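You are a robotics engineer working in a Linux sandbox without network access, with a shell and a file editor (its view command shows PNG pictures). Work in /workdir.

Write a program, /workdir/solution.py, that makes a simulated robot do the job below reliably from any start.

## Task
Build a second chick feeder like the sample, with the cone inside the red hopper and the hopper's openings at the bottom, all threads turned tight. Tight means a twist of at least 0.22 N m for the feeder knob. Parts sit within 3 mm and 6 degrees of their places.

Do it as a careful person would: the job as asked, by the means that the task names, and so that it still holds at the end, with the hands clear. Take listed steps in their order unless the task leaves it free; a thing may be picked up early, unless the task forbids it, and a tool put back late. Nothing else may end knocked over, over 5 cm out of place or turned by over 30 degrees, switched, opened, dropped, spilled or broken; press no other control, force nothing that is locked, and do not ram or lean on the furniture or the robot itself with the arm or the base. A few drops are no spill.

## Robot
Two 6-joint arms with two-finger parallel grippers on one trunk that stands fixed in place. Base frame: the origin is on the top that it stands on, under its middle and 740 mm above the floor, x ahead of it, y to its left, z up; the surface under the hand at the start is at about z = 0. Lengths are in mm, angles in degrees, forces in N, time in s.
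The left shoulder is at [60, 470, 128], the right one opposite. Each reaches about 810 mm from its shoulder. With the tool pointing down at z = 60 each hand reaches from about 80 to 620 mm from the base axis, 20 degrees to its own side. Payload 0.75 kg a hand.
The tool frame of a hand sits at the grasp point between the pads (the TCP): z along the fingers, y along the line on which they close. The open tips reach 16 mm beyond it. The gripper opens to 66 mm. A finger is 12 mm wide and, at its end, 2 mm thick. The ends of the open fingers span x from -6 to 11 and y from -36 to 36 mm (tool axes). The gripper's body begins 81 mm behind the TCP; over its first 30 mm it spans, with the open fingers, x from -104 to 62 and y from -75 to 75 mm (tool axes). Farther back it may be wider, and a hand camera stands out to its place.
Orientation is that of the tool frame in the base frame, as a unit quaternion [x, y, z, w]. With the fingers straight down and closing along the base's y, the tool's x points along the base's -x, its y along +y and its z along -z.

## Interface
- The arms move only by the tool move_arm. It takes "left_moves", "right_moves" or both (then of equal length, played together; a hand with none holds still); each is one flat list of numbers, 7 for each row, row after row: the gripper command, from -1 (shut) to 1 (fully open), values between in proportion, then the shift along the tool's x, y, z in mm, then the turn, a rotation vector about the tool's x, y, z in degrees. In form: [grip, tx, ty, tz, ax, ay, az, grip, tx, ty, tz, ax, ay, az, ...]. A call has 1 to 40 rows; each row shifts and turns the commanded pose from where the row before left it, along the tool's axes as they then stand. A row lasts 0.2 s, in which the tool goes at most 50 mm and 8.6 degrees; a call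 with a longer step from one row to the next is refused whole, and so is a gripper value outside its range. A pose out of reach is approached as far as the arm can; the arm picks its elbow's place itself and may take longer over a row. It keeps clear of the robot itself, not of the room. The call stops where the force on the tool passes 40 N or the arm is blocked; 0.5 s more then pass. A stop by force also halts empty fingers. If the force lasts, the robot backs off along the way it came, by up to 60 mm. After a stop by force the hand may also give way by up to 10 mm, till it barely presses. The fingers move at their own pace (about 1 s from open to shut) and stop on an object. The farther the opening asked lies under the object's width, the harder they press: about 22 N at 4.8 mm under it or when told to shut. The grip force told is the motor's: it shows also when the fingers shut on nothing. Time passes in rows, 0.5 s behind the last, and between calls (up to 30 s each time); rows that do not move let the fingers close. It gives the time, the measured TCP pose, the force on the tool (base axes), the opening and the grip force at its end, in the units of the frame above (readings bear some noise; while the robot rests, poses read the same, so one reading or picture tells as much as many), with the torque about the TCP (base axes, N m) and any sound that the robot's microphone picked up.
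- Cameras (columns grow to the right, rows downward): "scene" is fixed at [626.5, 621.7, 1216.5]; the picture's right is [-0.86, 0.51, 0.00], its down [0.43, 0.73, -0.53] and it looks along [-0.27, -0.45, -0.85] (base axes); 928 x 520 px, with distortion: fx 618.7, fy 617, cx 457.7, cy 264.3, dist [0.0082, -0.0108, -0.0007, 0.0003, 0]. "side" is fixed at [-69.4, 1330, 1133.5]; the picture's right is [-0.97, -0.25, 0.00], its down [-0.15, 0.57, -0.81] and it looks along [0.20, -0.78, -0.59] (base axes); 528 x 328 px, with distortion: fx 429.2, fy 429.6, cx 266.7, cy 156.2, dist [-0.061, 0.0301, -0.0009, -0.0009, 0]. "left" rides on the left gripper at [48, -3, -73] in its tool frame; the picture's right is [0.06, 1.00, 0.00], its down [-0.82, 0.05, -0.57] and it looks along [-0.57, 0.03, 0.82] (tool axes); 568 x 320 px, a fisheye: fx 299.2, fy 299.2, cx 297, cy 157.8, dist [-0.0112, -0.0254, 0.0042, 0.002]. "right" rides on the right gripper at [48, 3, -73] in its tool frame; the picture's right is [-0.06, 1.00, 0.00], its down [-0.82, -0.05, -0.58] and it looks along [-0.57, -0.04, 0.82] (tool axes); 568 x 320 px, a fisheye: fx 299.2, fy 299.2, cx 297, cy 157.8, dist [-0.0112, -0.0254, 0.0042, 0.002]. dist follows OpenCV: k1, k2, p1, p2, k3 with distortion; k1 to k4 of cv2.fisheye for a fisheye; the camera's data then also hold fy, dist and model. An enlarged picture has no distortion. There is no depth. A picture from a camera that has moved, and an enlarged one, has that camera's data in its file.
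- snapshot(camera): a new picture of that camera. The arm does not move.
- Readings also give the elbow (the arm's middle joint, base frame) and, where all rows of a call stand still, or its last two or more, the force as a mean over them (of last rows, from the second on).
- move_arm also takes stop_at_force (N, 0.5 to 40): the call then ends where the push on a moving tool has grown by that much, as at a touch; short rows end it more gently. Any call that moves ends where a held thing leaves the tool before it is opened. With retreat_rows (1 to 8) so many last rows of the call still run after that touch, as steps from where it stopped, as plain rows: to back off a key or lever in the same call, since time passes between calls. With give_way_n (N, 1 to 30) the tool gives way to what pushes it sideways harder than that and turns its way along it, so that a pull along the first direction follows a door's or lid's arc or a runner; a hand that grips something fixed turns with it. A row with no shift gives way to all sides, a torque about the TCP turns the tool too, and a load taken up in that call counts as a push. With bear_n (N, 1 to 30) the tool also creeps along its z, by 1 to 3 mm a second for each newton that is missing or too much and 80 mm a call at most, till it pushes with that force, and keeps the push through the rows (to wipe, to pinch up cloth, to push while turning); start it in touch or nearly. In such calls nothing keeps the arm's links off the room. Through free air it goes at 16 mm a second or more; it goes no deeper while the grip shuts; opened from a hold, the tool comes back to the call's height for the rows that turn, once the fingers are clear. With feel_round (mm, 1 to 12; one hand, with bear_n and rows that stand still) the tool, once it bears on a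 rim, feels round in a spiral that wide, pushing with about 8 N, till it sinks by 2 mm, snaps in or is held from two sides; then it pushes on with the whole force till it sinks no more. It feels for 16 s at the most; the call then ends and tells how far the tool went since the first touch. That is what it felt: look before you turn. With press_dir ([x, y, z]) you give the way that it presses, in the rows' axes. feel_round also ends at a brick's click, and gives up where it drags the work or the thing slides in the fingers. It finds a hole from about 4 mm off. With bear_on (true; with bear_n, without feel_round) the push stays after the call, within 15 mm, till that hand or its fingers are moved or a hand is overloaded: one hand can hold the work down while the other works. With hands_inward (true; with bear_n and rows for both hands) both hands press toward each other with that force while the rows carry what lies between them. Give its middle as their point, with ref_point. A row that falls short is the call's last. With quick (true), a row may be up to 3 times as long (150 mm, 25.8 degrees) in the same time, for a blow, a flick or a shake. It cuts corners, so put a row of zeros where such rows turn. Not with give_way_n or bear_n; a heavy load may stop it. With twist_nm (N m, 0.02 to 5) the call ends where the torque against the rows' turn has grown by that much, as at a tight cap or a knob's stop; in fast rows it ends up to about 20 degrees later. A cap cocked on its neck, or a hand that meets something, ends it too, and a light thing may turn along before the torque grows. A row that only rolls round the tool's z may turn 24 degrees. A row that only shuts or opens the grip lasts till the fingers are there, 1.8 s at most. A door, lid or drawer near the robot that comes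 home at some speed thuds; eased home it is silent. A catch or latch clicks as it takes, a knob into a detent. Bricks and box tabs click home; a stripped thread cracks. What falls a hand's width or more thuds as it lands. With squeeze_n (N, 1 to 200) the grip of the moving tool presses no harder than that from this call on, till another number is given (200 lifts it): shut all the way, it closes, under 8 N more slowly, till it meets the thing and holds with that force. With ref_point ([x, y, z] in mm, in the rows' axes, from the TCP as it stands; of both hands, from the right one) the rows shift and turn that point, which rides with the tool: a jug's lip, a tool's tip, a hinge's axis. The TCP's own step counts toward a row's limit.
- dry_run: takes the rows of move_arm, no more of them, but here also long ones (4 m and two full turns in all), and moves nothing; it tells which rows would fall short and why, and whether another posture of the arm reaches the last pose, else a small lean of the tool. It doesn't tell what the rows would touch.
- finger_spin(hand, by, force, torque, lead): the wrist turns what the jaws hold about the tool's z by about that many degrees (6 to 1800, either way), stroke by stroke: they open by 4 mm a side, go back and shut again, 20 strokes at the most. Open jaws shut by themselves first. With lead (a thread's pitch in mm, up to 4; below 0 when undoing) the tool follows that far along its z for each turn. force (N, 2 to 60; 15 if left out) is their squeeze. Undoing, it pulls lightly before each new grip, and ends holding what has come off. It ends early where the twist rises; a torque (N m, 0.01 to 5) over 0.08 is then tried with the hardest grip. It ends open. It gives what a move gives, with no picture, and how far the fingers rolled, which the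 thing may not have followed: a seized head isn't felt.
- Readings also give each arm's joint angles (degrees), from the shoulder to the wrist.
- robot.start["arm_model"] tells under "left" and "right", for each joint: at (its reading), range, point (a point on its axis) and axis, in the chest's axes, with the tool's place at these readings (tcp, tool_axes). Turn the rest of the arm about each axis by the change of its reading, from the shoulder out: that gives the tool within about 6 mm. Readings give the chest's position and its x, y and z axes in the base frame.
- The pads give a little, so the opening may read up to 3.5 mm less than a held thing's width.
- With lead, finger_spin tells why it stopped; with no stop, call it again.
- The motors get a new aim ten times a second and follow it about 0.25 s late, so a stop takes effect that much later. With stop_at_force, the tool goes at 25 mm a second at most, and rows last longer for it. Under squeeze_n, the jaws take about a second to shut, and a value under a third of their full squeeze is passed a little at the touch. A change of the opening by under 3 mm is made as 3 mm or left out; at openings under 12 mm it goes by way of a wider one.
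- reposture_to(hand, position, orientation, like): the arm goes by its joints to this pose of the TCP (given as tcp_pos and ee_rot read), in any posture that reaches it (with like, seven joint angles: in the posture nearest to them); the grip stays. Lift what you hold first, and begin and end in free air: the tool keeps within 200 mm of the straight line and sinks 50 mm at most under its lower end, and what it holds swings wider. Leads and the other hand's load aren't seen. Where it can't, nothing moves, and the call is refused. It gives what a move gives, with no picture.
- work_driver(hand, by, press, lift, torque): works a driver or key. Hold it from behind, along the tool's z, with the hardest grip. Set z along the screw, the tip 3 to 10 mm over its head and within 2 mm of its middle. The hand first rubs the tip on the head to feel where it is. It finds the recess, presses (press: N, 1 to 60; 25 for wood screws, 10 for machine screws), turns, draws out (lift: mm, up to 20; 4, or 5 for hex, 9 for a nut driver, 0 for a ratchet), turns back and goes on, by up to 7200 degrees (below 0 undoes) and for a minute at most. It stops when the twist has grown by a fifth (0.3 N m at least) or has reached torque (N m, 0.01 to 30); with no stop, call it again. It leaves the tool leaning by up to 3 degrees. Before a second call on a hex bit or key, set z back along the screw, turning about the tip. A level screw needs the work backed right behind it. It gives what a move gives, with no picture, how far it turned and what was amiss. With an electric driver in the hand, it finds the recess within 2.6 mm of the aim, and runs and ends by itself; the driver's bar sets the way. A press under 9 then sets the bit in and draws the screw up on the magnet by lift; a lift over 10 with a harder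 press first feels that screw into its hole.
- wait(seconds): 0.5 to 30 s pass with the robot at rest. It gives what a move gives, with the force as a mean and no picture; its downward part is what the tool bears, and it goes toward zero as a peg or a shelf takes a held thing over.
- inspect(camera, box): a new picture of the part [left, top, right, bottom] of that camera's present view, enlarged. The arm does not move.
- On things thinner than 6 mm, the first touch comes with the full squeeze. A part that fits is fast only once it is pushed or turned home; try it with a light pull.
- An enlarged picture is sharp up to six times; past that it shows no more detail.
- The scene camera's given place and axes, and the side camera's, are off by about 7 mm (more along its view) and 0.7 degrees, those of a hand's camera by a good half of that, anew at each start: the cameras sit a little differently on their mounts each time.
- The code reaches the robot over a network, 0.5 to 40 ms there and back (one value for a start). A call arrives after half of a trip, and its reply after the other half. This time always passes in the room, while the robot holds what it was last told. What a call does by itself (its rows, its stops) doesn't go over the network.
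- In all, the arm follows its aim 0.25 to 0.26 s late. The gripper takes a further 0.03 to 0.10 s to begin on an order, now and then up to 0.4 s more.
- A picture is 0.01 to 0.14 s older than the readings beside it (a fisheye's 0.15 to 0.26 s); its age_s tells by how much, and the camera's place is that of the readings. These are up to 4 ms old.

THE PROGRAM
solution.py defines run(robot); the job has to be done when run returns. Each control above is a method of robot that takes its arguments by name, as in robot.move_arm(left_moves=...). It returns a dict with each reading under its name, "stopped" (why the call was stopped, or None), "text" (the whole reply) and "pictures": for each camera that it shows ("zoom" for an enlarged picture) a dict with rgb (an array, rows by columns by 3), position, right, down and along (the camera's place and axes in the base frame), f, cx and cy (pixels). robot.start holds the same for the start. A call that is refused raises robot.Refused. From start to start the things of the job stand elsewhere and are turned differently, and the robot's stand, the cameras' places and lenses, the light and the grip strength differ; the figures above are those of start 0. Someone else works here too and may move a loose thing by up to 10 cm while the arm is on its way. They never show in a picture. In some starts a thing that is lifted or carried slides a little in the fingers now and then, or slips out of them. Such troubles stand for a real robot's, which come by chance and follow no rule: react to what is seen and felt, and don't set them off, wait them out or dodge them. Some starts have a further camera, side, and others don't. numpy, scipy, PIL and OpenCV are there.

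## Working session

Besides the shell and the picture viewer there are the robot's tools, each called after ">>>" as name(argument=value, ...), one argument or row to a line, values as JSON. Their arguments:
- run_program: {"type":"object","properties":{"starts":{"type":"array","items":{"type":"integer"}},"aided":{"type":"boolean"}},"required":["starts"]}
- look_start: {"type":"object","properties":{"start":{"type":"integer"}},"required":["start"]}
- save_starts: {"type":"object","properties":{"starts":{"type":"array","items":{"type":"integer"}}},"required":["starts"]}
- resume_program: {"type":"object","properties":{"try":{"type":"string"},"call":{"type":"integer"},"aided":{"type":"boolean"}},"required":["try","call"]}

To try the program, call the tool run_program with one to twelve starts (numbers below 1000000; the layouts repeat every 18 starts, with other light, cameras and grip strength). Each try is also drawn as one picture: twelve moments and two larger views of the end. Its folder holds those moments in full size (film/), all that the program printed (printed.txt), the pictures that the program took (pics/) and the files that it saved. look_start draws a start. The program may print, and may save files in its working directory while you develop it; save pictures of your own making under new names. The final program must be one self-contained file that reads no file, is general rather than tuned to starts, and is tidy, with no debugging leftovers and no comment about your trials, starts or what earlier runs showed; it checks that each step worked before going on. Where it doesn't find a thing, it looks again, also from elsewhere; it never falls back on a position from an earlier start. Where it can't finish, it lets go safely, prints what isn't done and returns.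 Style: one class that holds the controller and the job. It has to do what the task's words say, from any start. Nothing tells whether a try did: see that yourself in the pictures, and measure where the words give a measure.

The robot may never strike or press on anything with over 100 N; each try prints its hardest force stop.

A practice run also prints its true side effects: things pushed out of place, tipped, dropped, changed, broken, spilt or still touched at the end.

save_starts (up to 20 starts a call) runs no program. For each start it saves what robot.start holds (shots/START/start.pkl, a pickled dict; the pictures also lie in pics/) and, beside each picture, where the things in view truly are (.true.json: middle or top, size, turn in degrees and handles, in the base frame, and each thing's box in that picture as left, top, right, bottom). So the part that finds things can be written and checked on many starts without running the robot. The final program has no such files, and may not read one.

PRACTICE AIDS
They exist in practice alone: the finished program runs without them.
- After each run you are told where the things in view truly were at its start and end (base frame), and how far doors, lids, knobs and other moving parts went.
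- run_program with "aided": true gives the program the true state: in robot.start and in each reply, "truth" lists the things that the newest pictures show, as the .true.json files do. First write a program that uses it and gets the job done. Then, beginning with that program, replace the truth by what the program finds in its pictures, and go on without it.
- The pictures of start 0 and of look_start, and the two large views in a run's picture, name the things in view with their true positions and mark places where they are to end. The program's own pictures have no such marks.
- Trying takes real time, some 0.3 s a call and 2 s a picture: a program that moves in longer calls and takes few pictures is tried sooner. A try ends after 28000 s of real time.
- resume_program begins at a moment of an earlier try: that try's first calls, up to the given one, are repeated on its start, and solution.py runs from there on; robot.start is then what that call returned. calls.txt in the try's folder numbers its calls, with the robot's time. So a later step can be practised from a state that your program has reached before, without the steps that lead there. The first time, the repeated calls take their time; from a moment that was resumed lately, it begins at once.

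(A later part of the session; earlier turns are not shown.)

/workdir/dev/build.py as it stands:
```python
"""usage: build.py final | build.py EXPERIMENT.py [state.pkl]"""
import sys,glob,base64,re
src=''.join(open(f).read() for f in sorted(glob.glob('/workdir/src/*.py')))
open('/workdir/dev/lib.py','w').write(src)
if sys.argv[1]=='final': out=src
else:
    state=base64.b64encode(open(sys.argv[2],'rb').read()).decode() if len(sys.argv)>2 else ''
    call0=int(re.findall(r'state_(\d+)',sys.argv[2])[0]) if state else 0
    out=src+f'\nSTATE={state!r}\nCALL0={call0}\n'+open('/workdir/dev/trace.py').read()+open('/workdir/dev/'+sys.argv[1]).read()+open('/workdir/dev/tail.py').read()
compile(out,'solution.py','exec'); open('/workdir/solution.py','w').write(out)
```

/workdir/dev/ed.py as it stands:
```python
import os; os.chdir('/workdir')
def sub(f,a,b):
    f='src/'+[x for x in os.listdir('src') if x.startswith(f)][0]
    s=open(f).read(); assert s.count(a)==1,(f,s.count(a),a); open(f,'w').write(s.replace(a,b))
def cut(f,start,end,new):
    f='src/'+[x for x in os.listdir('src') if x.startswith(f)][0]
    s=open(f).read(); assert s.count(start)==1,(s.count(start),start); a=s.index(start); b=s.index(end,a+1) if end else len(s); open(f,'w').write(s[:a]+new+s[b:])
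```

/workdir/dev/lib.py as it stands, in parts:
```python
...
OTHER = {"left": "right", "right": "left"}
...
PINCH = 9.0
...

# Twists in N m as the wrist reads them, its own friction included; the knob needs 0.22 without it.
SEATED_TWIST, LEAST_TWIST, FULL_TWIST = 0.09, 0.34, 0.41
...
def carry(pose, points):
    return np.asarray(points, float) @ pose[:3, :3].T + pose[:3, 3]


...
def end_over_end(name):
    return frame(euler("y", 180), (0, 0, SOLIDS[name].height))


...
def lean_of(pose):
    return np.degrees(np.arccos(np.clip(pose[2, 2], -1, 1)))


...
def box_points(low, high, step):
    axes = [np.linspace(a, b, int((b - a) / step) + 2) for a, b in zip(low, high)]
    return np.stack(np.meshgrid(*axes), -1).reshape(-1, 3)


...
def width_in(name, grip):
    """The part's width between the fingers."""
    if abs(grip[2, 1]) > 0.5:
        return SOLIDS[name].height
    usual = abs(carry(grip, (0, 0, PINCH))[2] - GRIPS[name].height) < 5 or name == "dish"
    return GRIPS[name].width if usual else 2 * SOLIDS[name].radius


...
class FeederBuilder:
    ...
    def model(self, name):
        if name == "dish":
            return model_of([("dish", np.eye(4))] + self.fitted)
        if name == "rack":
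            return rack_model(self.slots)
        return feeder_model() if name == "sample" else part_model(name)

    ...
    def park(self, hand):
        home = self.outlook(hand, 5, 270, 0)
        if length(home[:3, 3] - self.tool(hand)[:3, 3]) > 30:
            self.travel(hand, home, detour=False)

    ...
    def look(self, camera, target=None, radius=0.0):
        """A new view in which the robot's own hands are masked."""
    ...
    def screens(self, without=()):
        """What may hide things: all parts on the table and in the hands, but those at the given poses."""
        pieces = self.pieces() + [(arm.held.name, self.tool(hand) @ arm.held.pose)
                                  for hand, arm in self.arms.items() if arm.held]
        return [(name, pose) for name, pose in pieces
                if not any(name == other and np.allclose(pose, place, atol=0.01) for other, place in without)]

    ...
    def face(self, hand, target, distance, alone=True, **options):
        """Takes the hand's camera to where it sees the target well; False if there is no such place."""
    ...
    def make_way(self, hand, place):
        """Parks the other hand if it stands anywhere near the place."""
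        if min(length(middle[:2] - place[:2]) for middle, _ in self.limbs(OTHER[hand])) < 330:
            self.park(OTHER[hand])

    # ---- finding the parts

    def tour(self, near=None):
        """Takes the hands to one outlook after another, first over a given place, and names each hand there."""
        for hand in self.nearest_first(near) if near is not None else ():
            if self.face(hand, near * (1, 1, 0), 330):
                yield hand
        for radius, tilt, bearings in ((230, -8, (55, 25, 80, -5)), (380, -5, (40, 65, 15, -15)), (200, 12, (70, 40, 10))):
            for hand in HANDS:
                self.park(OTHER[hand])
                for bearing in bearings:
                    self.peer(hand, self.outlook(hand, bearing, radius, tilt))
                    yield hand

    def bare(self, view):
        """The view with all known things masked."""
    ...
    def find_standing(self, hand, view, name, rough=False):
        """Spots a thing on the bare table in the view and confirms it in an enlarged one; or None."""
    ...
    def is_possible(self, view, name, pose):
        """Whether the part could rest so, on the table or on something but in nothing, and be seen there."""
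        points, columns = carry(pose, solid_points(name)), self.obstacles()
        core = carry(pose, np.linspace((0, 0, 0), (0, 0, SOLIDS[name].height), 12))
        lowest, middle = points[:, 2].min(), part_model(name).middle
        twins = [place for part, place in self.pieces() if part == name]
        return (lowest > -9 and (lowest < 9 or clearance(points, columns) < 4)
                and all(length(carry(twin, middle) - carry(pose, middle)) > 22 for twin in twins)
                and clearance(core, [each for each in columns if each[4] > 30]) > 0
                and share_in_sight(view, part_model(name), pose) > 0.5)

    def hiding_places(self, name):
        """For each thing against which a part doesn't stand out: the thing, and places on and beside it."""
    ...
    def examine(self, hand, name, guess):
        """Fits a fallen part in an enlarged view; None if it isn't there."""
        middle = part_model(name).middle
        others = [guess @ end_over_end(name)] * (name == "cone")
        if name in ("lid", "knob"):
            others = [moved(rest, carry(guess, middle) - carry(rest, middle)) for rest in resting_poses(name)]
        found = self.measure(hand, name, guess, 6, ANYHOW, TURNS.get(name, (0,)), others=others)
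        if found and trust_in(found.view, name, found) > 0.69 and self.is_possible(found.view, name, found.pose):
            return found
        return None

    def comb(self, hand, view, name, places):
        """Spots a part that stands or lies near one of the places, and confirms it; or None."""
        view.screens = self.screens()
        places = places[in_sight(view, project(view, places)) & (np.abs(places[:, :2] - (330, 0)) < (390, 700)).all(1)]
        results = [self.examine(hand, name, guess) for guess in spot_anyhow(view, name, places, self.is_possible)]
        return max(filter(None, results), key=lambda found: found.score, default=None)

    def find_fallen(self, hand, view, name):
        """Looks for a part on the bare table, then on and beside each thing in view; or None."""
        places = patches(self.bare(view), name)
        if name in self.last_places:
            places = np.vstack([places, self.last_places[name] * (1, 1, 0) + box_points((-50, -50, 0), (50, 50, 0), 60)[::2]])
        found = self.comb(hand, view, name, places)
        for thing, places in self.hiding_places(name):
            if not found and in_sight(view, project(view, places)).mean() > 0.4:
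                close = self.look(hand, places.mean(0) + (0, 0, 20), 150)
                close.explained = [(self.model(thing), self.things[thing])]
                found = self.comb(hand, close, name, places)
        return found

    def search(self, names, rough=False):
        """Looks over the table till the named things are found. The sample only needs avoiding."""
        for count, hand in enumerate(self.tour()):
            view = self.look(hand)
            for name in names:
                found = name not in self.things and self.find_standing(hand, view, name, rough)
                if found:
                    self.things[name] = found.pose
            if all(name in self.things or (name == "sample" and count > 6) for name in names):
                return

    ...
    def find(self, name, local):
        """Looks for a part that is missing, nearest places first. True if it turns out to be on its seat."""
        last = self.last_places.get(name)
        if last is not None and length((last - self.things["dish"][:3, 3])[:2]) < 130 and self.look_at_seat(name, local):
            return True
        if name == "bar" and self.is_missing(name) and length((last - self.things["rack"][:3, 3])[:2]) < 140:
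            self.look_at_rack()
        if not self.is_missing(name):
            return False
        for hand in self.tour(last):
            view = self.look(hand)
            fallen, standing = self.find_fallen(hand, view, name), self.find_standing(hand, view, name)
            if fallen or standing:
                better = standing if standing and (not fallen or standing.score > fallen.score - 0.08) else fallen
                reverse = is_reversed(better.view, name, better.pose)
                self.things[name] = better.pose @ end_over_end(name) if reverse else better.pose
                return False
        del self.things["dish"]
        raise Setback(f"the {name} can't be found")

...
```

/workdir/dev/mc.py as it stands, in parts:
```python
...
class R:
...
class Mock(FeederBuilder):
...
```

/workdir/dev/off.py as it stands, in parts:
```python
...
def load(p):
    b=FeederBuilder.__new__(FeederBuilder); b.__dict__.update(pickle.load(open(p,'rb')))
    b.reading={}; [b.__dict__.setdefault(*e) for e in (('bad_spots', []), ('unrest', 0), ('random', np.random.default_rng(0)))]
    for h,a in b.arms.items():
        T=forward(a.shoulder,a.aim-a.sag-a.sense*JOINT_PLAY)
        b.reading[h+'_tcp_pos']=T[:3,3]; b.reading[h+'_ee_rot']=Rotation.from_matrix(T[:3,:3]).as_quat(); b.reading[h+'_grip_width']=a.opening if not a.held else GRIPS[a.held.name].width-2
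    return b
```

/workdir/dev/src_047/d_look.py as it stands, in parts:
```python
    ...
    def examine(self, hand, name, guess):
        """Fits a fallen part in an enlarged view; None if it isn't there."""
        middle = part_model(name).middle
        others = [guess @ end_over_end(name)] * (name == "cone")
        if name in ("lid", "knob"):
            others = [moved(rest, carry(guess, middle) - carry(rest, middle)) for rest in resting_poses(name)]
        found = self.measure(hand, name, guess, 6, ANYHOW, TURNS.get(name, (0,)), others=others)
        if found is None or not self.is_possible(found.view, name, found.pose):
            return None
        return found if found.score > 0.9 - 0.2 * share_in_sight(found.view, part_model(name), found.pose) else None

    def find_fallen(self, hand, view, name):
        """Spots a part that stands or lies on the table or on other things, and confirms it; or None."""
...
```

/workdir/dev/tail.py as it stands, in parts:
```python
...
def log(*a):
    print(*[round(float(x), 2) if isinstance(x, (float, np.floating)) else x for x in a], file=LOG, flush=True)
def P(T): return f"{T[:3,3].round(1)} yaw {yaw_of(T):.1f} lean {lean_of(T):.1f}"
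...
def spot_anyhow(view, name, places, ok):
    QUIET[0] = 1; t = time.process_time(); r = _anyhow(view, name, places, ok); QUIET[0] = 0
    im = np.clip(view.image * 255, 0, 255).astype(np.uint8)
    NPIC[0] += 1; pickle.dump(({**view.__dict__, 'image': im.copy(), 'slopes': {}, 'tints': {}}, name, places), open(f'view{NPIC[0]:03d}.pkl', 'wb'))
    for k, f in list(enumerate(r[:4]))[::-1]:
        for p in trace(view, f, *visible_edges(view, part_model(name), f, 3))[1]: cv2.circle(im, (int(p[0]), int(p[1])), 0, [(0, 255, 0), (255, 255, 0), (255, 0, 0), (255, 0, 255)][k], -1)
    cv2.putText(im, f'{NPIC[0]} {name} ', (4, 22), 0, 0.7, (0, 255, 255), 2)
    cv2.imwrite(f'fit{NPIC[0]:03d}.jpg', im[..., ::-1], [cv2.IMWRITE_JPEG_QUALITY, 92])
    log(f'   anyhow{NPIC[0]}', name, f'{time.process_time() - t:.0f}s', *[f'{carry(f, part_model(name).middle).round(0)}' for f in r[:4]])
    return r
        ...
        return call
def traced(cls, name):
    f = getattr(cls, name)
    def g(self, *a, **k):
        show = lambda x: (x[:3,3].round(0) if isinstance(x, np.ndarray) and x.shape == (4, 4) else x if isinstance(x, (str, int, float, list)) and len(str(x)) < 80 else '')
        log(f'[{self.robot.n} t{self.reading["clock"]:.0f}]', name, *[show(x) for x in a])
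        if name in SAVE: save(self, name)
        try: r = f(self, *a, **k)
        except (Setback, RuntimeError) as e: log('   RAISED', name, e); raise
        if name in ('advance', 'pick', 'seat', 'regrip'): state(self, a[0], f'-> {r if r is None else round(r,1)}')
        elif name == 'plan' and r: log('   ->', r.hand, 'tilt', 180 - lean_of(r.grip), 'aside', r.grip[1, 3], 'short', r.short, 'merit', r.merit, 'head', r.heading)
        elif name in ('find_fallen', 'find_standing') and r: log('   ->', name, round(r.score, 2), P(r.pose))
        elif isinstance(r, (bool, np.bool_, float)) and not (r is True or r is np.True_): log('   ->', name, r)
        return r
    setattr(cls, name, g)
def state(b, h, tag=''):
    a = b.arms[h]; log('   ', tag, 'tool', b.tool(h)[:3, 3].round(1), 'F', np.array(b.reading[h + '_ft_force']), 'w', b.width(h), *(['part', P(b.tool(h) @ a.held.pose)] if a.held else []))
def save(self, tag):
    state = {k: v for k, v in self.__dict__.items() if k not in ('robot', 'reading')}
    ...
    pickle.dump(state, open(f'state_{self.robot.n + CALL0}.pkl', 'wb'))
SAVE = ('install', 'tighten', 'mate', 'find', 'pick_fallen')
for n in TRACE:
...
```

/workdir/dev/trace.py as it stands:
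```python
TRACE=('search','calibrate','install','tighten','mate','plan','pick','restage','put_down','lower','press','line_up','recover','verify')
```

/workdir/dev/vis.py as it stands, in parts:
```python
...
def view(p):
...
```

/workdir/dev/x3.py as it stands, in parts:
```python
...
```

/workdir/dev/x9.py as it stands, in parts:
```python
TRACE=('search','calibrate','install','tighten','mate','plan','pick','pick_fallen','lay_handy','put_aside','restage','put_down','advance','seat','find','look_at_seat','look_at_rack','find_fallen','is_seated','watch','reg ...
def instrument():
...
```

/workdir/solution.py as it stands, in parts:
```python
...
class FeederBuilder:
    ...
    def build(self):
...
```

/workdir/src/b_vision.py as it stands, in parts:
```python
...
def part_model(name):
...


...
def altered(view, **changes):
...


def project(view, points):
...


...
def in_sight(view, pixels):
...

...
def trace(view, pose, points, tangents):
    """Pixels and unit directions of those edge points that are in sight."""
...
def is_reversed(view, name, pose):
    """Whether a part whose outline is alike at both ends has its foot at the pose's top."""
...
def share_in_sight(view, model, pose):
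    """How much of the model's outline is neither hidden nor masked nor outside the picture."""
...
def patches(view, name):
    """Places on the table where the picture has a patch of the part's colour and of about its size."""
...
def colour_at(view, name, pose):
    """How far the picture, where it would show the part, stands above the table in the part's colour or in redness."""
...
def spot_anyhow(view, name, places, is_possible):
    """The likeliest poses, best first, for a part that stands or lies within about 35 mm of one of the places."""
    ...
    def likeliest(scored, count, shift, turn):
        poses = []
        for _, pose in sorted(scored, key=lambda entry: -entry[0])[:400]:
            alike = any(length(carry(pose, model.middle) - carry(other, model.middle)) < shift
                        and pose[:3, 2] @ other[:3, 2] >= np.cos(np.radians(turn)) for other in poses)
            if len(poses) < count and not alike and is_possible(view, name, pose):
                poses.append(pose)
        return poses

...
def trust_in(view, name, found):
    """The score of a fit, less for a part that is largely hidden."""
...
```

```bash
cd /workdir/dev && cat > e20.py <<'E'
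from ed import *
sub('d_','''and share_in_sight(view, part_model(name), pose) > 0.5)''','''and share_in_sight(view, part_model(name), pose) > 0.5)''')
sub('b_','''not alike and is_possible(view, name, pose):''','''not alike and is_possible(view, name, pose) and colour_at(view, name, pose) > 0.7:''')
sub('d_','''                self.park(OTHER[hand])
                for bearing in bearings:
''','''                for bearing in bearings:
                    self.park(OTHER[hand])
''')
sub('d_','''        if found and trust_in(found.view, name, found) > 0.69 and self.is_possible(found.view, name, found.pose):
            return found
        return None
''','''        if found is None or not self.is_possible(found.view, name, found.pose):
            return None
        found.score = trust_in(found.view, name, found)
        return found if found.score > 0.69 else None
''')
cut('d_','    def comb(','    def search(','''    def comb(self, hand, view, name, places):
        """The fits that enlarged views bear out for a part that stands or lies near one of the places."""
        view.screens = self.screens()
        places = places[in_sight(view, project(view, places)) & (np.abs(places[:, :2] - (330, 0)) < (390, 700)).all(1)]
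        results = [self.examine(hand, name, guess) for guess in spot_anyhow(view, name, places, self.is_possible)]
        return list(filter(None, results))

    def find_fallen(self, hand, view, name):
        """Looks for a part on the bare table, then on and beside each thing in view; or None."""
        places = patches(self.bare(view), name)
        if name in self.last_places:
            places = np.vstack([places, self.last_places[name] * (1, 1, 0) + box_points((-50, -50, 0), (50, 50, 0), 60)[::2]])
        results = self.comb(hand, view, name, places)
        for thing, places in self.hiding_places(name):
            if all(found.score < SURE for found in results) and in_sight(view, project(view, places)).mean() > 0.4:
                close = self.look(hand, places.mean(0) + (0, 0, 20), 150) or altered(view, maps={})
                close.explained = [(self.model(thing), self.things[thing])]
                results += self.comb(hand, close, name, places)
        return max(results, key=lambda found: found.score, default=None)

    def confirm(self, hand, name, found):
        """Looks at a doubtful find from elsewhere, with the other hand's camera if it gets there; or None."""
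        if found.score >= SURE:
            return found
        for observer in (OTHER[hand], hand):
            if self.face(observer, carry(found.pose, part_model(name).middle), 220):
                return self.examine(observer, name, found.pose)
        return found

''')
sub('a_','''# Twists in N m''','''SURE = 0.86  # the share of a fallen part's edges that one picture has to bear out

# Twists in N m''')
sub('z_','''            fallen, standing = self.find_fallen(hand, view, name), self.find_standing(hand, view, name)
            if fallen or standing:
                better = standing if standing and (not fallen or standing.score > fallen.score - 0.08) else fallen
                reverse = is_reversed(better.view, name, better.pose)
                self.things[name] = better.pose @ end_over_end(name) if reverse else better.pose
                return False
''','''            fallen, found = self.find_fallen(hand, view, name), self.find_standing(hand, view, name)
            if fallen and (not found or fallen.score > found.score + 0.08):
                found = self.confirm(hand, name, fallen)
            if found:
                reverse = is_reversed(found.view, name, found.pose)
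                self.things[name] = found.pose @ end_over_end(name) if reverse else found.pose
                return False
''')
E
python3 e20.py; sed -i "s/'slopes': {}/'maps': {}/" trace.py; python3 - <<'E'
import re
s=open('/workdir/dev/trace.py').read()
s=s.replace("if name in ('advance', 'pick', 'seat', 'regrip'): state(","if name == 'pick': state(self, a[1].hand, '->')\n        elif name in ('advance', 'seat', 'regrip'): state(")
s=s.replace("        if name in SAVE: save(self, name)","        if name == 'pick': t = a[1]; log('    take', t.hand, P(t.pose), 'tilt', round((180 - lean_of(t.grip)) * np.sign(t.grip[0, 2] + 1e-9)), 'h', round(carry(t.grip, (0, 0, PINCH))[2]), 'w', width_in(a[0], t.grip), 'room', t.room, 'merit', t.merit)\n        if name in SAVE: save(self, name)")
s=s.replace("'find', 'pick_fallen')","'find', 'restage')").replace("('find_fallen', 'find_standing') and r","('find_fallen', 'find_standing', 'confirm') and r")
open('/workdir/dev/trace.py','w').write(s)
for f in ('x3.py','x9.py'):
    s=open('/workdir/dev/'+f).read().replace("'pick_fallen',","'confirm',"); open('/workdir/dev/'+f,'w').write(s)
E
cat mk9.py | cut -c1-220; grep -o "PLANS=.*" x9.py; python3 build.py x9.py; (nohup python3 mc.py 200 70 da > m1.txt 2>&1 &) ; (nohup python3 mc.py 300 90 m > m2.txt 2>&1 &)
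```

```text
"""mk9.py "{start:{index:rows}}" -> dev/x9.py"""
import sys,pickle
plans=eval(sys.argv[1]); table={}
for s,p in plans.items():
    st=pickle.load(open(f'/workdir/shots/{s}/start.pkl','rb')); table[tuple(st['left_tcp_pos'][:2])]=p
src=open('/workdir/dev/x3.py').read().replace("'pick_fallen',","'pick_fallen','lay_handy',").split('def experiment')[0]
src+=f'PLANS={table!r}\n'+'''
def torture(b, plan):
    f=FeederBuilder.send
    def g(self,hand,aims,**k):
        a=self.arms[hand]; i=len(self.fitted)
        if i in plan and a.held and not a.opening and a.held.name!='dish' and not a.held.seated:
            if plan[i]>=len(aims): plan[i]-=len(aims)+1
            else:
                f(self,hand,aims[:max(plan.pop(i),0)+1],**k)
                log('   DROP',a.held.name,P(self.tool(hand)@a.held.pose))
                self.set_opening(hand,min(GRIPS[a.held.name].width+10,66)); self.set_opening(hand,0)
                log('   NOT DROPPED'); return False
        return f(self,hand,aims,**k)
    FeederBuilder.send=g
    t=FeederBuilder.tour
    def tour(self,near=None):
        for n,h in enumerate(t(self,near)):
            if near is not None and n>=12: raise RuntimeError('lost')
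            yield h
    FeederBuilder.tour=tour
    p=FeederBuilder.persist
    def persist(self,step,*a):
        try: r=p(self,step,*a)
        except RuntimeError: r=False
        if not r and a and a[0] in ('bar','cone'):
            log('   SKIP',a[0]); print('SKIP',a[0]); self.release()
            for arm in self.arms.values(): arm.held=None
            self.things.pop(a[0],None); return True
        return r
    FeederBuilder.persist=persist
def experiment(b):
    instrument()
    key=min(PLANS,key=lambda k:length(np.subtract(k,b.robot.start['left_tcp_pos'][:2])))
    plan=dict(PLANS[key]) if not STATE else {}
    log('plan',plan); torture(b,plan)
    b.build()
'''
open('/workdir/dev/x9.py','w').write(src)
PLANS={(318.4, 271.0): {0: 54, 8: 44, 10: 45, 11: 52}, (321.7, 143.9): {0: 42, 8: 48, 10: 50, 11: 31}, (317.8, 153.3): {0: 25, 8: 33, 10: 33, 11: 51}, (285.2, 209.5): {0: 53, 8: 24, 10: 39, 11: 50}, (305.7, 175.8): {0: 28, 8: 49, 10: 27, 11: 38}, (304.3, 179.5): {0: 50, 8: 33, 10: 34, 11: 32}, (341.8, 83.2): {0: 47, 8: 32, 10: 55, 11: 38}, (327.6, 130.4): {0: 39, 8: 40, 10: 42, 11: 41}, (394.8, 470.7): {0: 40, 8: 55, 10: 49, 11: 49}, (360.0, 290.3): {0: 46, 8: 43, 10: 34, 11: 55}, (359.6, 212.0): {0: 38, 8: 30, 10: 51, 11: 29}, (361.1, 208.6): {0: 51, 8: 43, 10: 27, 11: 25}}
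```

>>> run_program(
  starts=[1,4,7,9,10,13,16,11],
  aided=true,
)

```text
start 1: the program ran to its end; ended at 150 s after 77 calls; force stops 0; side effects: newfeeder cone is still touched; picture: runs/048_start1/film.png
truly, at the start (base frame, mm): feeder dish middle [247.0, 113.0, 83.0], turned -127.0 degrees; guard bar middle [313.0, 425.0, 51.0], turned -90.0 degrees; guard bar middle [313.0, 375.0, 51.0], turned -90.0 degrees; guard bar middle [313.0, 325.0, 51.0], turned -90.0 degrees; guard bar middle [313.0, 275.0, 51.0], turned -90.0 degrees; guard bar middle [257.0, 400.0, 51.0], turned -90.0 degrees; guard bar middle [257.0, 350.0, 51.0], turned -90.0 degrees; guard bar middle [257.0, 300.0, 51.0], turned -90.0 degrees; spreader cone middle [430.0, 322.0, 24.0], turned -44.0 degrees; guard ring middle [209.0, -243.0, 6.0], turned 146.0 degrees; hopper tube middle [376.0, 411.0, 63.0], turned 65.0 degrees; hopper lid middle [560.0, -150.0, 12.0], turned -58.0 degrees; feeder knob middle [325.0, -52.0, 16.0], turned -149.0 degrees; sample feeder middle [620.0, 240.0, 91.0], turned -80.0 degrees; sample sign middle [610.0, 10.0, 30.0], turned -94.0 degrees
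truly, at the end (base frame, mm): feeder dish middle [247.0, 113.0, 83.0], turned -127.0 degrees; guard bar middle [313.0, 425.0, 51.0], turned -90.0 degrees; guard bar middle [313.0, 375.0, 51.0], turned -90.0 degrees; guard bar middle [313.0, 325.0, 51.0], turned -90.0 degrees; guard bar middle [313.0, 275.0, 51.0], turned -90.0 degrees; guard bar middle [257.0, 400.0, 51.0], turned -90.0 degrees; guard bar middle [257.0, 350.0, 51.0], turned -90.0 degrees; guard bar middle [257.0, 300.0, 51.0], turned -90.0 degrees; spreader cone middle [430.0, 322.0, 56.0], turned -44.0 degrees; guard ring middle [209.0, -243.0, 6.0], turned 146.0 degrees; hopper tube middle [376.0, 411.0, 63.0], turned 65.0 degrees; hopper lid middle [560.0, -150.0, 12.0], turned -58.0 degrees; feeder knob middle [325.0, -52.0, 16.0], turned -149.0 degrees; sample feeder middle [620.0, 240.0, 91.0], turned -80.0 degrees; sample sign middle [610.0, 10.0, 30.0], turned -94.0 degrees
ne else round(r,1)}')
                                                      ~~~~~^^^^^^^^^^^^^^^^^^^^^^^^^^^^^^^^^^^^^^^^^^^^^^^^^^^^
  File "solution.py", line 2097, in state
    a = b.arms[h]; log('   ', tag, 'tool', b.tool(h)[:3, 3].round(1), 'F', np.array(b.reading[h + '_ft_force']), 'w', b.width(h), *(['part', P(b.tool(h) @ a.held.pose)] if a.held else []))
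        ~~~~~~^^^
KeyError: 'cone'

start 4: the program ran to its end; ended at 158 s after 82 calls; force stops 0; side effects: newfeeder cone is still touched; picture: runs/048_start4/film.png
truly, at the start (base frame, mm): feeder dish middle [213.0, -11.0, 83.0], turned -45.0 degrees; guard bar middle [263.0, 325.0, 51.0], turned -90.0 degrees; guard bar middle [263.0, 275.0, 51.0], turned -90.0 degrees; guard bar middle [263.0, 225.0, 51.0], turned -90.0 degrees; guard bar middle [263.0, 175.0, 51.0], turned -90.0 degrees; guard bar middle [207.0, 300.0, 51.0], turned -90.0 degrees; guard bar middle [207.0, 250.0, 51.0], turned -90.0 degrees; guard bar middle [207.0, 200.0, 51.0], turned -90.0 degrees; spreader cone middle [372.0, 177.0, 24.0], turned 70.0 degrees; guard ring middle [254.0, -295.0, 6.0], turned -90.0 degrees; hopper tube middle [421.0, 333.0, 63.0], turned 12.0 degrees; hopper lid middle [456.0, -158.0, 12.0], turned 166.0 degrees; feeder knob middle [409.0, 16.0, 16.0], turned -31.0 degrees; sample feeder middle [570.0, 140.0, 91.0], turned -80.0 degrees; sample sign middle [560.0, -90.0, 30.0], turned -94.0 degrees
truly, at the end (base frame, mm): feeder dish middle [213.0, -11.0, 83.0], turned -45.0 degrees; guard bar middle [263.0, 325.0, 51.0], turned -90.0 degrees; guard bar middle [263.0, 275.0, 51.0], turned -90.0 degrees; guard bar middle [263.0, 225.0, 51.0], turned -90.0 degrees; guard bar middle [263.0, 175.0, 51.0], turned -90.0 degrees; guard bar middle [207.0, 300.0, 51.0], turned -90.0 degrees; guard bar middle [207.0, 250.0, 51.0], turned -90.0 degrees; guard bar middle [207.0, 200.0, 51.0], turned -90.0 degrees; spreader cone middle [374.0, 175.0, 56.0], turned 71.0 degrees; guard ring middle [254.0, -295.0, 6.0], turned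 -90.0 degrees; hopper tube middle [421.0, 333.0, 63.0], turned 12.0 degrees; hopper lid middle [456.0, -158.0, 12.0], turned 166.0 degrees; feeder knob middle [409.0, 16.0, 16.0], turned -31.0 degrees; sample feeder middle [570.0, 140.0, 91.0], turned -80.0 degrees; sample sign middle [560.0, -90.0, 30.0], turned -94.0 degrees
ne else round(r,1)}')
                                                      ~~~~~^^^^^^^^^^^^^^^^^^^^^^^^^^^^^^^^^^^^^^^^^^^^^^^^^^^^
  File "solution.py", line 2097, in state
    a = b.arms[h]; log('   ', tag, 'tool', b.tool(h)[:3, 3].round(1), 'F', np.array(b.reading[h + '_ft_force']), 'w', b.width(h), *(['part', P(b.tool(h) @ a.held.pose)] if a.held else []))
        ~~~~~~^^^
KeyError: 'cone'

start 7: the program ran to its end; ended at 152 s after 92 calls; force stops 0; side effects: newfeeder dish is still touched; picture: runs/048_start7/film.png
truly, at the start (base frame, mm): feeder dish middle [359.0, 39.0, 83.0], turned -66.0 degrees; guard bar middle [313.0, 375.0, 51.0], turned -90.0 degrees; guard bar middle [313.0, 325.0, 51.0], turned -90.0 degrees; guard bar middle [313.0, 275.0, 51.0], turned -90.0 degrees; guard bar middle [313.0, 225.0, 51.0], turned -90.0 degrees; guard bar middle [257.0, 350.0, 51.0], turned -90.0 degrees; guard bar middle [257.0, 300.0, 51.0], turned -90.0 degrees; guard bar middle [257.0, 250.0, 51.0], turned -90.0 degrees; spreader cone middle [408.0, 203.0, 24.0], turned 2.0 degrees; guard ring middle [294.0, -259.0, 6.0], turned 142.0 degrees; hopper tube middle [407.0, 362.0, 63.0], turned -98.0 degrees; hopper lid middle [594.0, -230.0, 12.0], turned -130.0 degrees; feeder knob middle [528.0, 51.0, 16.0], turned 100.0 degrees; sample sign middle [610.0, -40.0, 30.0], turned -94.0 degrees; sample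 feeder middle [620.0, 190.0, 91.0], turned -80.0 degrees
truly, at the end (base frame, mm): feeder dish middle [359.0, 39.0, 88.0], turned -66.0 degrees; guard bar middle [313.0, 375.0, 51.0], turned -90.0 degrees; guard bar middle [313.0, 325.0, 51.0], turned -90.0 degrees; guard bar middle [313.0, 275.0, 51.0], turned -90.0 degrees; guard bar middle [313.0, 225.0, 51.0], turned -90.0 degrees; guard bar middle [257.0, 350.0, 51.0], turned -90.0 degrees; guard bar middle [257.0, 300.0, 51.0], turned -90.0 degrees; guard bar middle [257.0, 250.0, 51.0], turned -90.0 degrees; spreader cone middle [408.0, 203.0, 24.0], turned 2.0 degrees; guard ring middle [294.0, -259.0, 6.0], turned 142.0 degrees; hopper tube middle [407.0, 362.0, 63.0], turned -98.0 degrees; hopper lid middle [594.0, -230.0, 12.0], turned -130.0 degrees; feeder knob middle [528.0, 51.0, 16.0], turned 100.0 degrees; sample sign middle [610.0, -40.0, 30.0], turned -94.0 degrees; sample feeder middle [620.0, 190.0, 91.0], turned -80.0 degrees
ne else round(r,1)}')
                                                      ~~~~~^^^^^^^^^^^^^^^^^^^^^^^^^^^^^^^^^^^^^^^^^^^^^^^^^^^^
  File "solution.py", line 2097, in state
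    a = b.arms[h]; log('   ', tag, 'tool', b.tool(h)[:3, 3].round(1), 'F', np.array(b.reading[h + '_ft_force']), 'w', b.width(h), *(['part', P(b.tool(h) @ a.held.pose)] if a.held else []))
        ~~~~~~^^^
KeyError: 'dish'

start 9: the program ran to its end; ended at 155 s after 91 calls; force stops 0; side effects: newfeeder dish is still touched; picture: runs/048_start9/film.png
truly, at the start (base frame, mm): feeder dish middle [381.0, 58.0, 83.0], turned -179.0 degrees; guard bar middle [313.0, 375.0, 51.0], turned -90.0 degrees; guard bar middle [313.0, 325.0, 51.0], turned -90.0 degrees; guard bar middle [313.0, 275.0, 51.0], turned -90.0 degrees; guard bar middle [313.0, 225.0, 51.0], turned -90.0 degrees; guard bar middle [257.0, 350.0, 51.0], turned -90.0 degrees; guard bar middle [257.0, 300.0, 51.0], turned -90.0 degrees; guard bar middle [257.0, 250.0, 51.0], turned -90.0 degrees; spreader cone middle [417.0, 208.0, 24.0], turned 85.0 degrees; guard ring middle [259.0, -184.0, 6.0], turned -7.0 degrees; hopper tube middle [406.0, 315.0, 63.0], turned -87.0 degrees; hopper lid middle [228.0, 137.0, 12.0], turned 25.0 degrees; feeder knob middle [504.0, -63.0, 16.0], turned -93.0 degrees; sample sign middle [610.0, -40.0, 30.0], turned -94.0 degrees; sample feeder middle [620.0, 190.0, 91.0], turned -80.0 degrees
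truly, at the end (base frame, mm): feeder dish middle [379.0, 59.0, 84.0], turned -180.0 degrees; guard bar middle [313.0, 375.0, 51.0], turned -90.0 degrees; guard bar middle [313.0, 325.0, 51.0], turned -90.0 degrees; guard bar middle [313.0, 275.0, 51.0], turned -90.0 degrees; guard bar middle [313.0, 225.0, 51.0], turned -90.0 degrees; guard bar middle [257.0, 350.0, 51.0], turned -90.0 degrees; guard bar middle [257.0, 300.0, 51.0], turned -90.0 degrees; guard bar middle [257.0, 250.0, 51.0], turned -90.0 degrees; spreader cone middle [417.0, 208.0, 24.0], turned 85.0 degrees; guard ring middle [259.0, -184.0, 6.0], turned -7.0 degrees; hopper tube middle [406.0, 315.0, 63.0], turned -87.0 degrees; hopper lid middle [228.0, 137.0, 12.0], turned 25.0 degrees; feeder knob middle [504.0, -63.0, 16.0], turned -93.0 degrees; sample sign middle [610.0, -40.0, 30.0], turned -94.0 degrees; sample feeder middle [620.0, 190.0, 91.0], turned -80.0 degrees
ne else round(r,1)}')
                                                      ~~~~~^^^^^^^^^^^^^^^^^^^^^^^^^^^^^^^^^^^^^^^^^^^^^^^^^^^^
  File "solution.py", line 2097, in state
    a = b.arms[h]; log('   ', tag, 'tool', b.tool(h)[:3, 3].round(1), 'F', np.array(b.reading[h + '_ft_force']), 'w', b.width(h), *(['part', P(b.tool(h) @ a.held.pose)] if a.held else []))
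        ~~~~~~^^^
KeyError: 'dish'

start 10: the program ran to its end; ended at 168 s after 91 calls; force stops 0; side effects: newfeeder dish is still touched; picture: runs/048_start10/film.png
truly, at the start (base frame, mm): feeder dish middle [279.0, -79.0, 83.0], turned 8.0 degrees; guard bar middle [313.0, 275.0, 51.0], turned -90.0 degrees; guard bar middle [313.0, 225.0, 51.0], turned -90.0 degrees; guard bar middle [313.0, 175.0, 51.0], turned -90.0 degrees; guard bar middle [313.0, 125.0, 51.0], turned -90.0 degrees; guard bar middle [257.0, 250.0, 51.0], turned -90.0 degrees; guard bar middle [257.0, 200.0, 51.0], turned -90.0 degrees; guard bar middle [257.0, 150.0, 51.0], turned -90.0 degrees; spreader cone middle [475.0, 105.0, 24.0], turned 21.0 degrees; guard ring middle [240.0, -311.0, 6.0], turned -141.0 degrees; hopper tube middle [441.0, 199.0, 63.0], turned 117.0 degrees; hopper lid middle [447.0, -383.0, 12.0], turned 161.0 degrees; feeder knob middle [481.0, -138.0, 16.0], turned -81.0 degrees; sample feeder middle [620.0, 90.0, 91.0], turned -80.0 degrees; sample sign middle [610.0, -140.0, 30.0], turned -94.0 degrees
truly, at the end (base frame, mm): feeder dish middle [278.0, -81.0, 86.0], turned 9.0 degrees; guard bar middle [313.0, 275.0, 51.0], turned -90.0 degrees; guard bar middle [313.0, 225.0, 51.0], turned -90.0 degrees; guard bar middle [313.0, 175.0, 51.0], turned -90.0 degrees; guard bar middle [313.0, 125.0, 51.0], turned -90.0 degrees; guard bar middle [257.0, 250.0, 51.0], turned -90.0 degrees; guard bar middle [257.0, 200.0, 51.0], turned -90.0 degrees; guard bar middle [257.0, 150.0, 51.0], turned -90.0 degrees; spreader cone middle [475.0, 105.0, 24.0], turned 21.0 degrees; guard ring middle [240.0, -311.0, 6.0], turned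 -141.0 degrees; hopper tube middle [441.0, 199.0, 63.0], turned 117.0 degrees; hopper lid middle [447.0, -383.0, 12.0], turned 161.0 degrees; feeder knob middle [481.0, -138.0, 16.0], turned -81.0 degrees; sample sign middle [610.0, -140.0, 30.0], turned -94.0 degrees; sample feeder middle [620.0, 90.0, 91.0], turned -80.0 degrees
ne else round(r,1)}')
                                                      ~~~~~^^^^^^^^^^^^^^^^^^^^^^^^^^^^^^^^^^^^^^^^^^^^^^^^^^^^
  File "solution.py", line 2097, in state
    a = b.arms[h]; log('   ', tag, 'tool', b.tool(h)[:3, 3].round(1), 'F', np.array(b.reading[h + '_ft_force']), 'w', b.width(h), *(['part', P(b.tool(h) @ a.held.pose)] if a.held else []))
        ~~~~~~^^^
KeyError: 'dish'

start 13: the program ran to its end; ended at 175 s after 90 calls; force stops 0; side effects: newfeeder dish is still touched; picture: runs/048_start13/film.png
truly, at the start (base frame, mm): feeder dish middle [98.0, -186.0, 83.0], turned -71.0 degrees; guard bar middle [263.0, 175.0, 51.0], turned -90.0 degrees; guard bar middle [263.0, 125.0, 51.0], turned -90.0 degrees; guard bar middle [263.0, 75.0, 51.0], turned -90.0 degrees; guard bar middle [263.0, 25.0, 51.0], turned -90.0 degrees; guard bar middle [207.0, 150.0, 51.0], turned -90.0 degrees; guard bar middle [207.0, 100.0, 51.0], turned -90.0 degrees; guard bar middle [207.0, 50.0, 51.0], turned -90.0 degrees; spreader cone middle [409.0, 41.0, 24.0], turned 169.0 degrees; guard ring middle [341.0, -537.0, 6.0], turned -19.0 degrees; hopper tube middle [347.0, 196.0, 63.0], turned 133.0 degrees; hopper lid middle [287.0, -89.0, 12.0], turned 100.0 degrees; feeder knob middle [341.0, -255.0, 16.0], turned 102.0 degrees; sample sign middle [560.0, -240.0, 30.0], turned -94.0 degrees
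truly, at the end (base frame, mm): feeder dish middle [97.0, -187.0, 89.0], turned -71.0 degrees; guard bar middle [263.0, 175.0, 51.0], turned -90.0 degrees; guard bar middle [263.0, 125.0, 51.0], turned -90.0 degrees; guard bar middle [263.0, 75.0, 51.0], turned -90.0 degrees; guard bar middle [263.0, 25.0, 51.0], turned -90.0 degrees; guard bar middle [207.0, 150.0, 51.0], turned -90.0 degrees; guard bar middle [207.0, 100.0, 51.0], turned -90.0 degrees; guard bar middle [207.0, 50.0, 51.0], turned -90.0 degrees; spreader cone middle [409.0, 41.0, 24.0], turned 169.0 degrees; guard ring middle [341.0, -537.0, 6.0], turned -19.0 degrees; hopper tube middle [347.0, 196.0, 63.0], turned 133.0 degrees; hopper lid middle [287.0, -89.0, 12.0], turned 100.0 degrees; feeder knob middle [341.0, -255.0, 16.0], turned 102.0 degrees
ne else round(r,1)}')
                                                      ~~~~~^^^^^^^^^^^^^^^^^^^^^^^^^^^^^^^^^^^^^^^^^^^^^^^^^^^^
  File "solution.py", line 2097, in state
    a = b.arms[h]; log('   ', tag, 'tool', b.tool(h)[:3, 3].round(1), 'F', np.array(b.reading[h + '_ft_force']), 'w', b.width(h), *(['part', P(b.tool(h) @ a.held.pose)] if a.held else []))
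        ~~~~~~^^^
KeyError: 'dish'

start 16: the program ran to its end; ended at 166 s after 85 calls; force stops 0; side effects: newfeeder cone is still touched; picture: runs/048_start16/film.png
truly, at the start (base frame, mm): feeder dish middle [169.0, -4.0, 83.0], turned 92.0 degrees; guard bar middle [313.0, 325.0, 51.0], turned -90.0 degrees; guard bar middle [313.0, 275.0, 51.0], turned -90.0 degrees; guard bar middle [313.0, 225.0, 51.0], turned -90.0 degrees; guard bar middle [313.0, 175.0, 51.0], turned -90.0 degrees; guard bar middle [257.0, 300.0, 51.0], turned -90.0 degrees; guard bar middle [257.0, 250.0, 51.0], turned -90.0 degrees; guard bar middle [257.0, 200.0, 51.0], turned -90.0 degrees; spreader cone middle [429.0, 199.0, 24.0], turned 152.0 degrees; guard ring middle [180.0, -264.0, 6.0], turned -131.0 degrees; hopper tube middle [415.0, 300.0, 63.0], turned 178.0 degrees; hopper lid middle [453.0, -250.0, 12.0], turned -12.0 degrees; feeder knob middle [534.0, -71.0, 16.0], turned 26.0 degrees; sample feeder middle [620.0, 140.0, 91.0], turned -80.0 degrees; sample sign middle [610.0, -90.0, 30.0], turned -94.0 degrees
truly, at the end (base frame, mm): feeder dish middle [169.0, -4.0, 83.0], turned 92.0 degrees; guard bar middle [313.0, 325.0, 51.0], turned -90.0 degrees; guard bar middle [313.0, 275.0, 51.0], turned -90.0 degrees; guard bar middle [313.0, 225.0, 51.0], turned -90.0 degrees; guard bar middle [313.0, 175.0, 51.0], turned -90.0 degrees; guard bar middle [257.0, 300.0, 51.0], turned -90.0 degrees; guard bar middle [257.0, 250.0, 51.0], turned -90.0 degrees; guard bar middle [257.0, 200.0, 51.0], turned -90.0 degrees; spreader cone middle [430.0, 199.0, 55.0], turned 151.0 degrees; guard ring middle [180.0, -264.0, 6.0], turned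 -131.0 degrees; hopper tube middle [415.0, 300.0, 63.0], turned 178.0 degrees; hopper lid middle [453.0, -250.0, 12.0], turned -12.0 degrees; feeder knob middle [534.0, -71.0, 16.0], turned 26.0 degrees; sample feeder middle [620.0, 140.0, 91.0], turned -80.0 degrees; sample sign middle [610.0, -90.0, 30.0], turned -94.0 degrees
ne else round(r,1)}')
                                                      ~~~~~^^^^^^^^^^^^^^^^^^^^^^^^^^^^^^^^^^^^^^^^^^^^^^^^^^^^
  File "solution.py", line 2097, in state
    a = b.arms[h]; log('   ', tag, 'tool', b.tool(h)[:3, 3].round(1), 'F', np.array(b.reading[h + '_ft_force']), 'w', b.width(h), *(['part', P(b.tool(h) @ a.held.pose)] if a.held else []))
        ~~~~~~^^^
KeyError: 'cone'

start 11: the program ran to its end; ended at 145 s after 81 calls; force stops 0; side effects: newfeeder cone is still touched; picture: runs/048_start11/film.png
truly, at the start (base frame, mm): feeder dish middle [276.0, 35.0, 83.0], turned 8.0 degrees; guard bar middle [313.0, 325.0, 51.0], turned -90.0 degrees; guard bar middle [313.0, 275.0, 51.0], turned -90.0 degrees; guard bar middle [313.0, 225.0, 51.0], turned -90.0 degrees; guard bar middle [313.0, 175.0, 51.0], turned -90.0 degrees; guard bar middle [257.0, 300.0, 51.0], turned -90.0 degrees; guard bar middle [257.0, 250.0, 51.0], turned -90.0 degrees; guard bar middle [257.0, 200.0, 51.0], turned -90.0 degrees; spreader cone middle [435.0, 246.0, 24.0], turned -178.0 degrees; guard ring middle [179.0, -248.0, 6.0], turned 166.0 degrees; hopper tube middle [96.0, 228.0, 63.0], turned 173.0 degrees; hopper lid middle [435.0, -22.0, 12.0], turned -96.0 degrees; feeder knob middle [329.0, -313.0, 16.0], turned 163.0 degrees; sample sign middle [610.0, -90.0, 30.0], turned -94.0 degrees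; sample feeder middle [620.0, 140.0, 91.0], turned -80.0 degrees
truly, at the end (base frame, mm): feeder dish middle [276.0, 35.0, 83.0], turned 8.0 degrees; guard bar middle [313.0, 325.0, 51.0], turned -90.0 degrees; guard bar middle [313.0, 275.0, 51.0], turned -90.0 degrees; guard bar middle [313.0, 225.0, 51.0], turned -90.0 degrees; guard bar middle [313.0, 175.0, 51.0], turned -90.0 degrees; guard bar middle [257.0, 300.0, 51.0], turned -90.0 degrees; guard bar middle [257.0, 250.0, 51.0], turned -90.0 degrees; guard bar middle [257.0, 200.0, 51.0], turned -90.0 degrees; spreader cone middle [437.0, 246.0, 56.0], turned -180.0 degrees; guard ring middle [179.0, -248.0, 6.0], turned 166.0 degrees; hopper tube middle [96.0, 228.0, 63.0], turned 173.0 degrees; hopper lid middle [435.0, -22.0, 12.0], turned -96.0 degrees; feeder knob middle [329.0, -313.0, 16.0], turned 163.0 degrees; sample feeder middle [620.0, 140.0, 91.0], turned -80.0 degrees; sample sign middle [610.0, -90.0, 30.0], turned -94.0 degrees
ne else round(r,1)}')
                                                      ~~~~~^^^^^^^^^^^^^^^^^^^^^^^^^^^^^^^^^^^^^^^^^^^^^^^^^^^^
  File "solution.py", line 2097, in state
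    a = b.arms[h]; log('   ', tag, 'tool', b.tool(h)[:3, 3].round(1), 'F', np.array(b.reading[h + '_ft_force']), 'w', b.width(h), *(['part', P(b.tool(h) @ a.held.pose)] if a.held else []))
        ~~~~~~^^^
KeyError: 'cone'
```

```bash
cd /workdir/dev && grep -c " ok " m1.txt m2.txt; grep -v " ok " m1.txt m2.txt | cut -c1-460 | head -14
```

```text
m1.txt:6
m2.txt:5
m2.txt:301 meh 21s ["Setback: the left hand can't reach its goal.", 'The feeder is built and its knob is tight.'] ['put dish [ 129.7 -103.9]', 'moved dish@9 [ 129.7 -103.9]->[  84.9 -165.2]'] dish [  84.9 -165.2]
m2.txt:305 meh 26s ["Setback: the left hand can't fit the bar as it holds it.", 'The feeder is built and its knob is tight.'] ['put dish [294.5  34.6]', 'moved dish@3 [294.5  34.6]->[322.  -28.3]', 'put bar [264.3 371.1]', 'put dish [294.5  34.6]', 'put knob [120.   34.6]'] dish [294.5  34.6]
```

```bash
cd /workdir/dev && python3 - <<'E'
s=open('/workdir/dev/tail.py').read() if 'def traced' in open('/workdir/dev/tail.py').read() else None
f='/workdir/dev/tail.py' if s else '/workdir/dev/trace.py'; s=open(f).read(); print(f)
for a,b in (("if name in ('advance', 'pick', 'seat', 'regrip'): state(","if name == 'pick': state(self, a[1].hand, '->')\n        elif name in ('advance', 'seat', 'regrip'): state("),
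("        if name in SAVE: save(self, name)","        if name == 'pick': t = a[1]; log('    take', t.hand, P(t.pose), 'tilt', round((180 - lean_of(t.grip)) * np.sign(t.grip[0, 2] + 1e-9)), 'h', round(carry(t.grip, (0, 0, PINCH))[2]), 'w', width_in(a[0], t.grip), 'room', t.room, 'merit', t.merit)\n        if name in SAVE: save(self, name)"),
("'find', 'pick_fallen')","'find', 'restage')"),("('find_fallen', 'find_standing') and r","('find_fallen', 'find_standing', 'confirm') and r"),("'slopes': {}","'maps': {}")):
    print(s.count(a)); s=s.replace(a,b)
open(f,'w').write(s)
E
python3 build.py x9.py; mkdir -p /tmp/t && cd /tmp/t && cat > /workdir/dev/smoke.py <<'E'
"""runs the dev build in solution.py through the mock and one offline search"""
import sys; sys.path[:0]=['/workdir','/workdir/dev']
import solution; sys.modules['lib']=solution
import mc; from solution import *
mc.R.n=0; solution.save=lambda *a:None
b=mc.Mock(1,np.random.default_rng(1),'da'); b.build()
D=pickle.load(open('/workdir/dev/ds1.pkl','rb')); import off
d,n,name,r=D[18]; b=off.load(f'/workdir/runs/{d}/state_{n}.pkl'); b.bad_spots=[]; b.robot=mc.R; b.reading={'clock':0}; b.things['dish']=r.pose
b.look=lambda *a: altered(r.view,maps={},explained=[],screens=[])
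print(b.find_fallen('left',b.look(),name).score)
E
python3 /workdir/dev/smoke.py 2>&1 | tail -8
```

```text
/workdir/dev/tail.py
1
1
1
1
1
Setback: slipped.
Setback: slipped.
The feeder is built and its knob is tight.
0.9117
```

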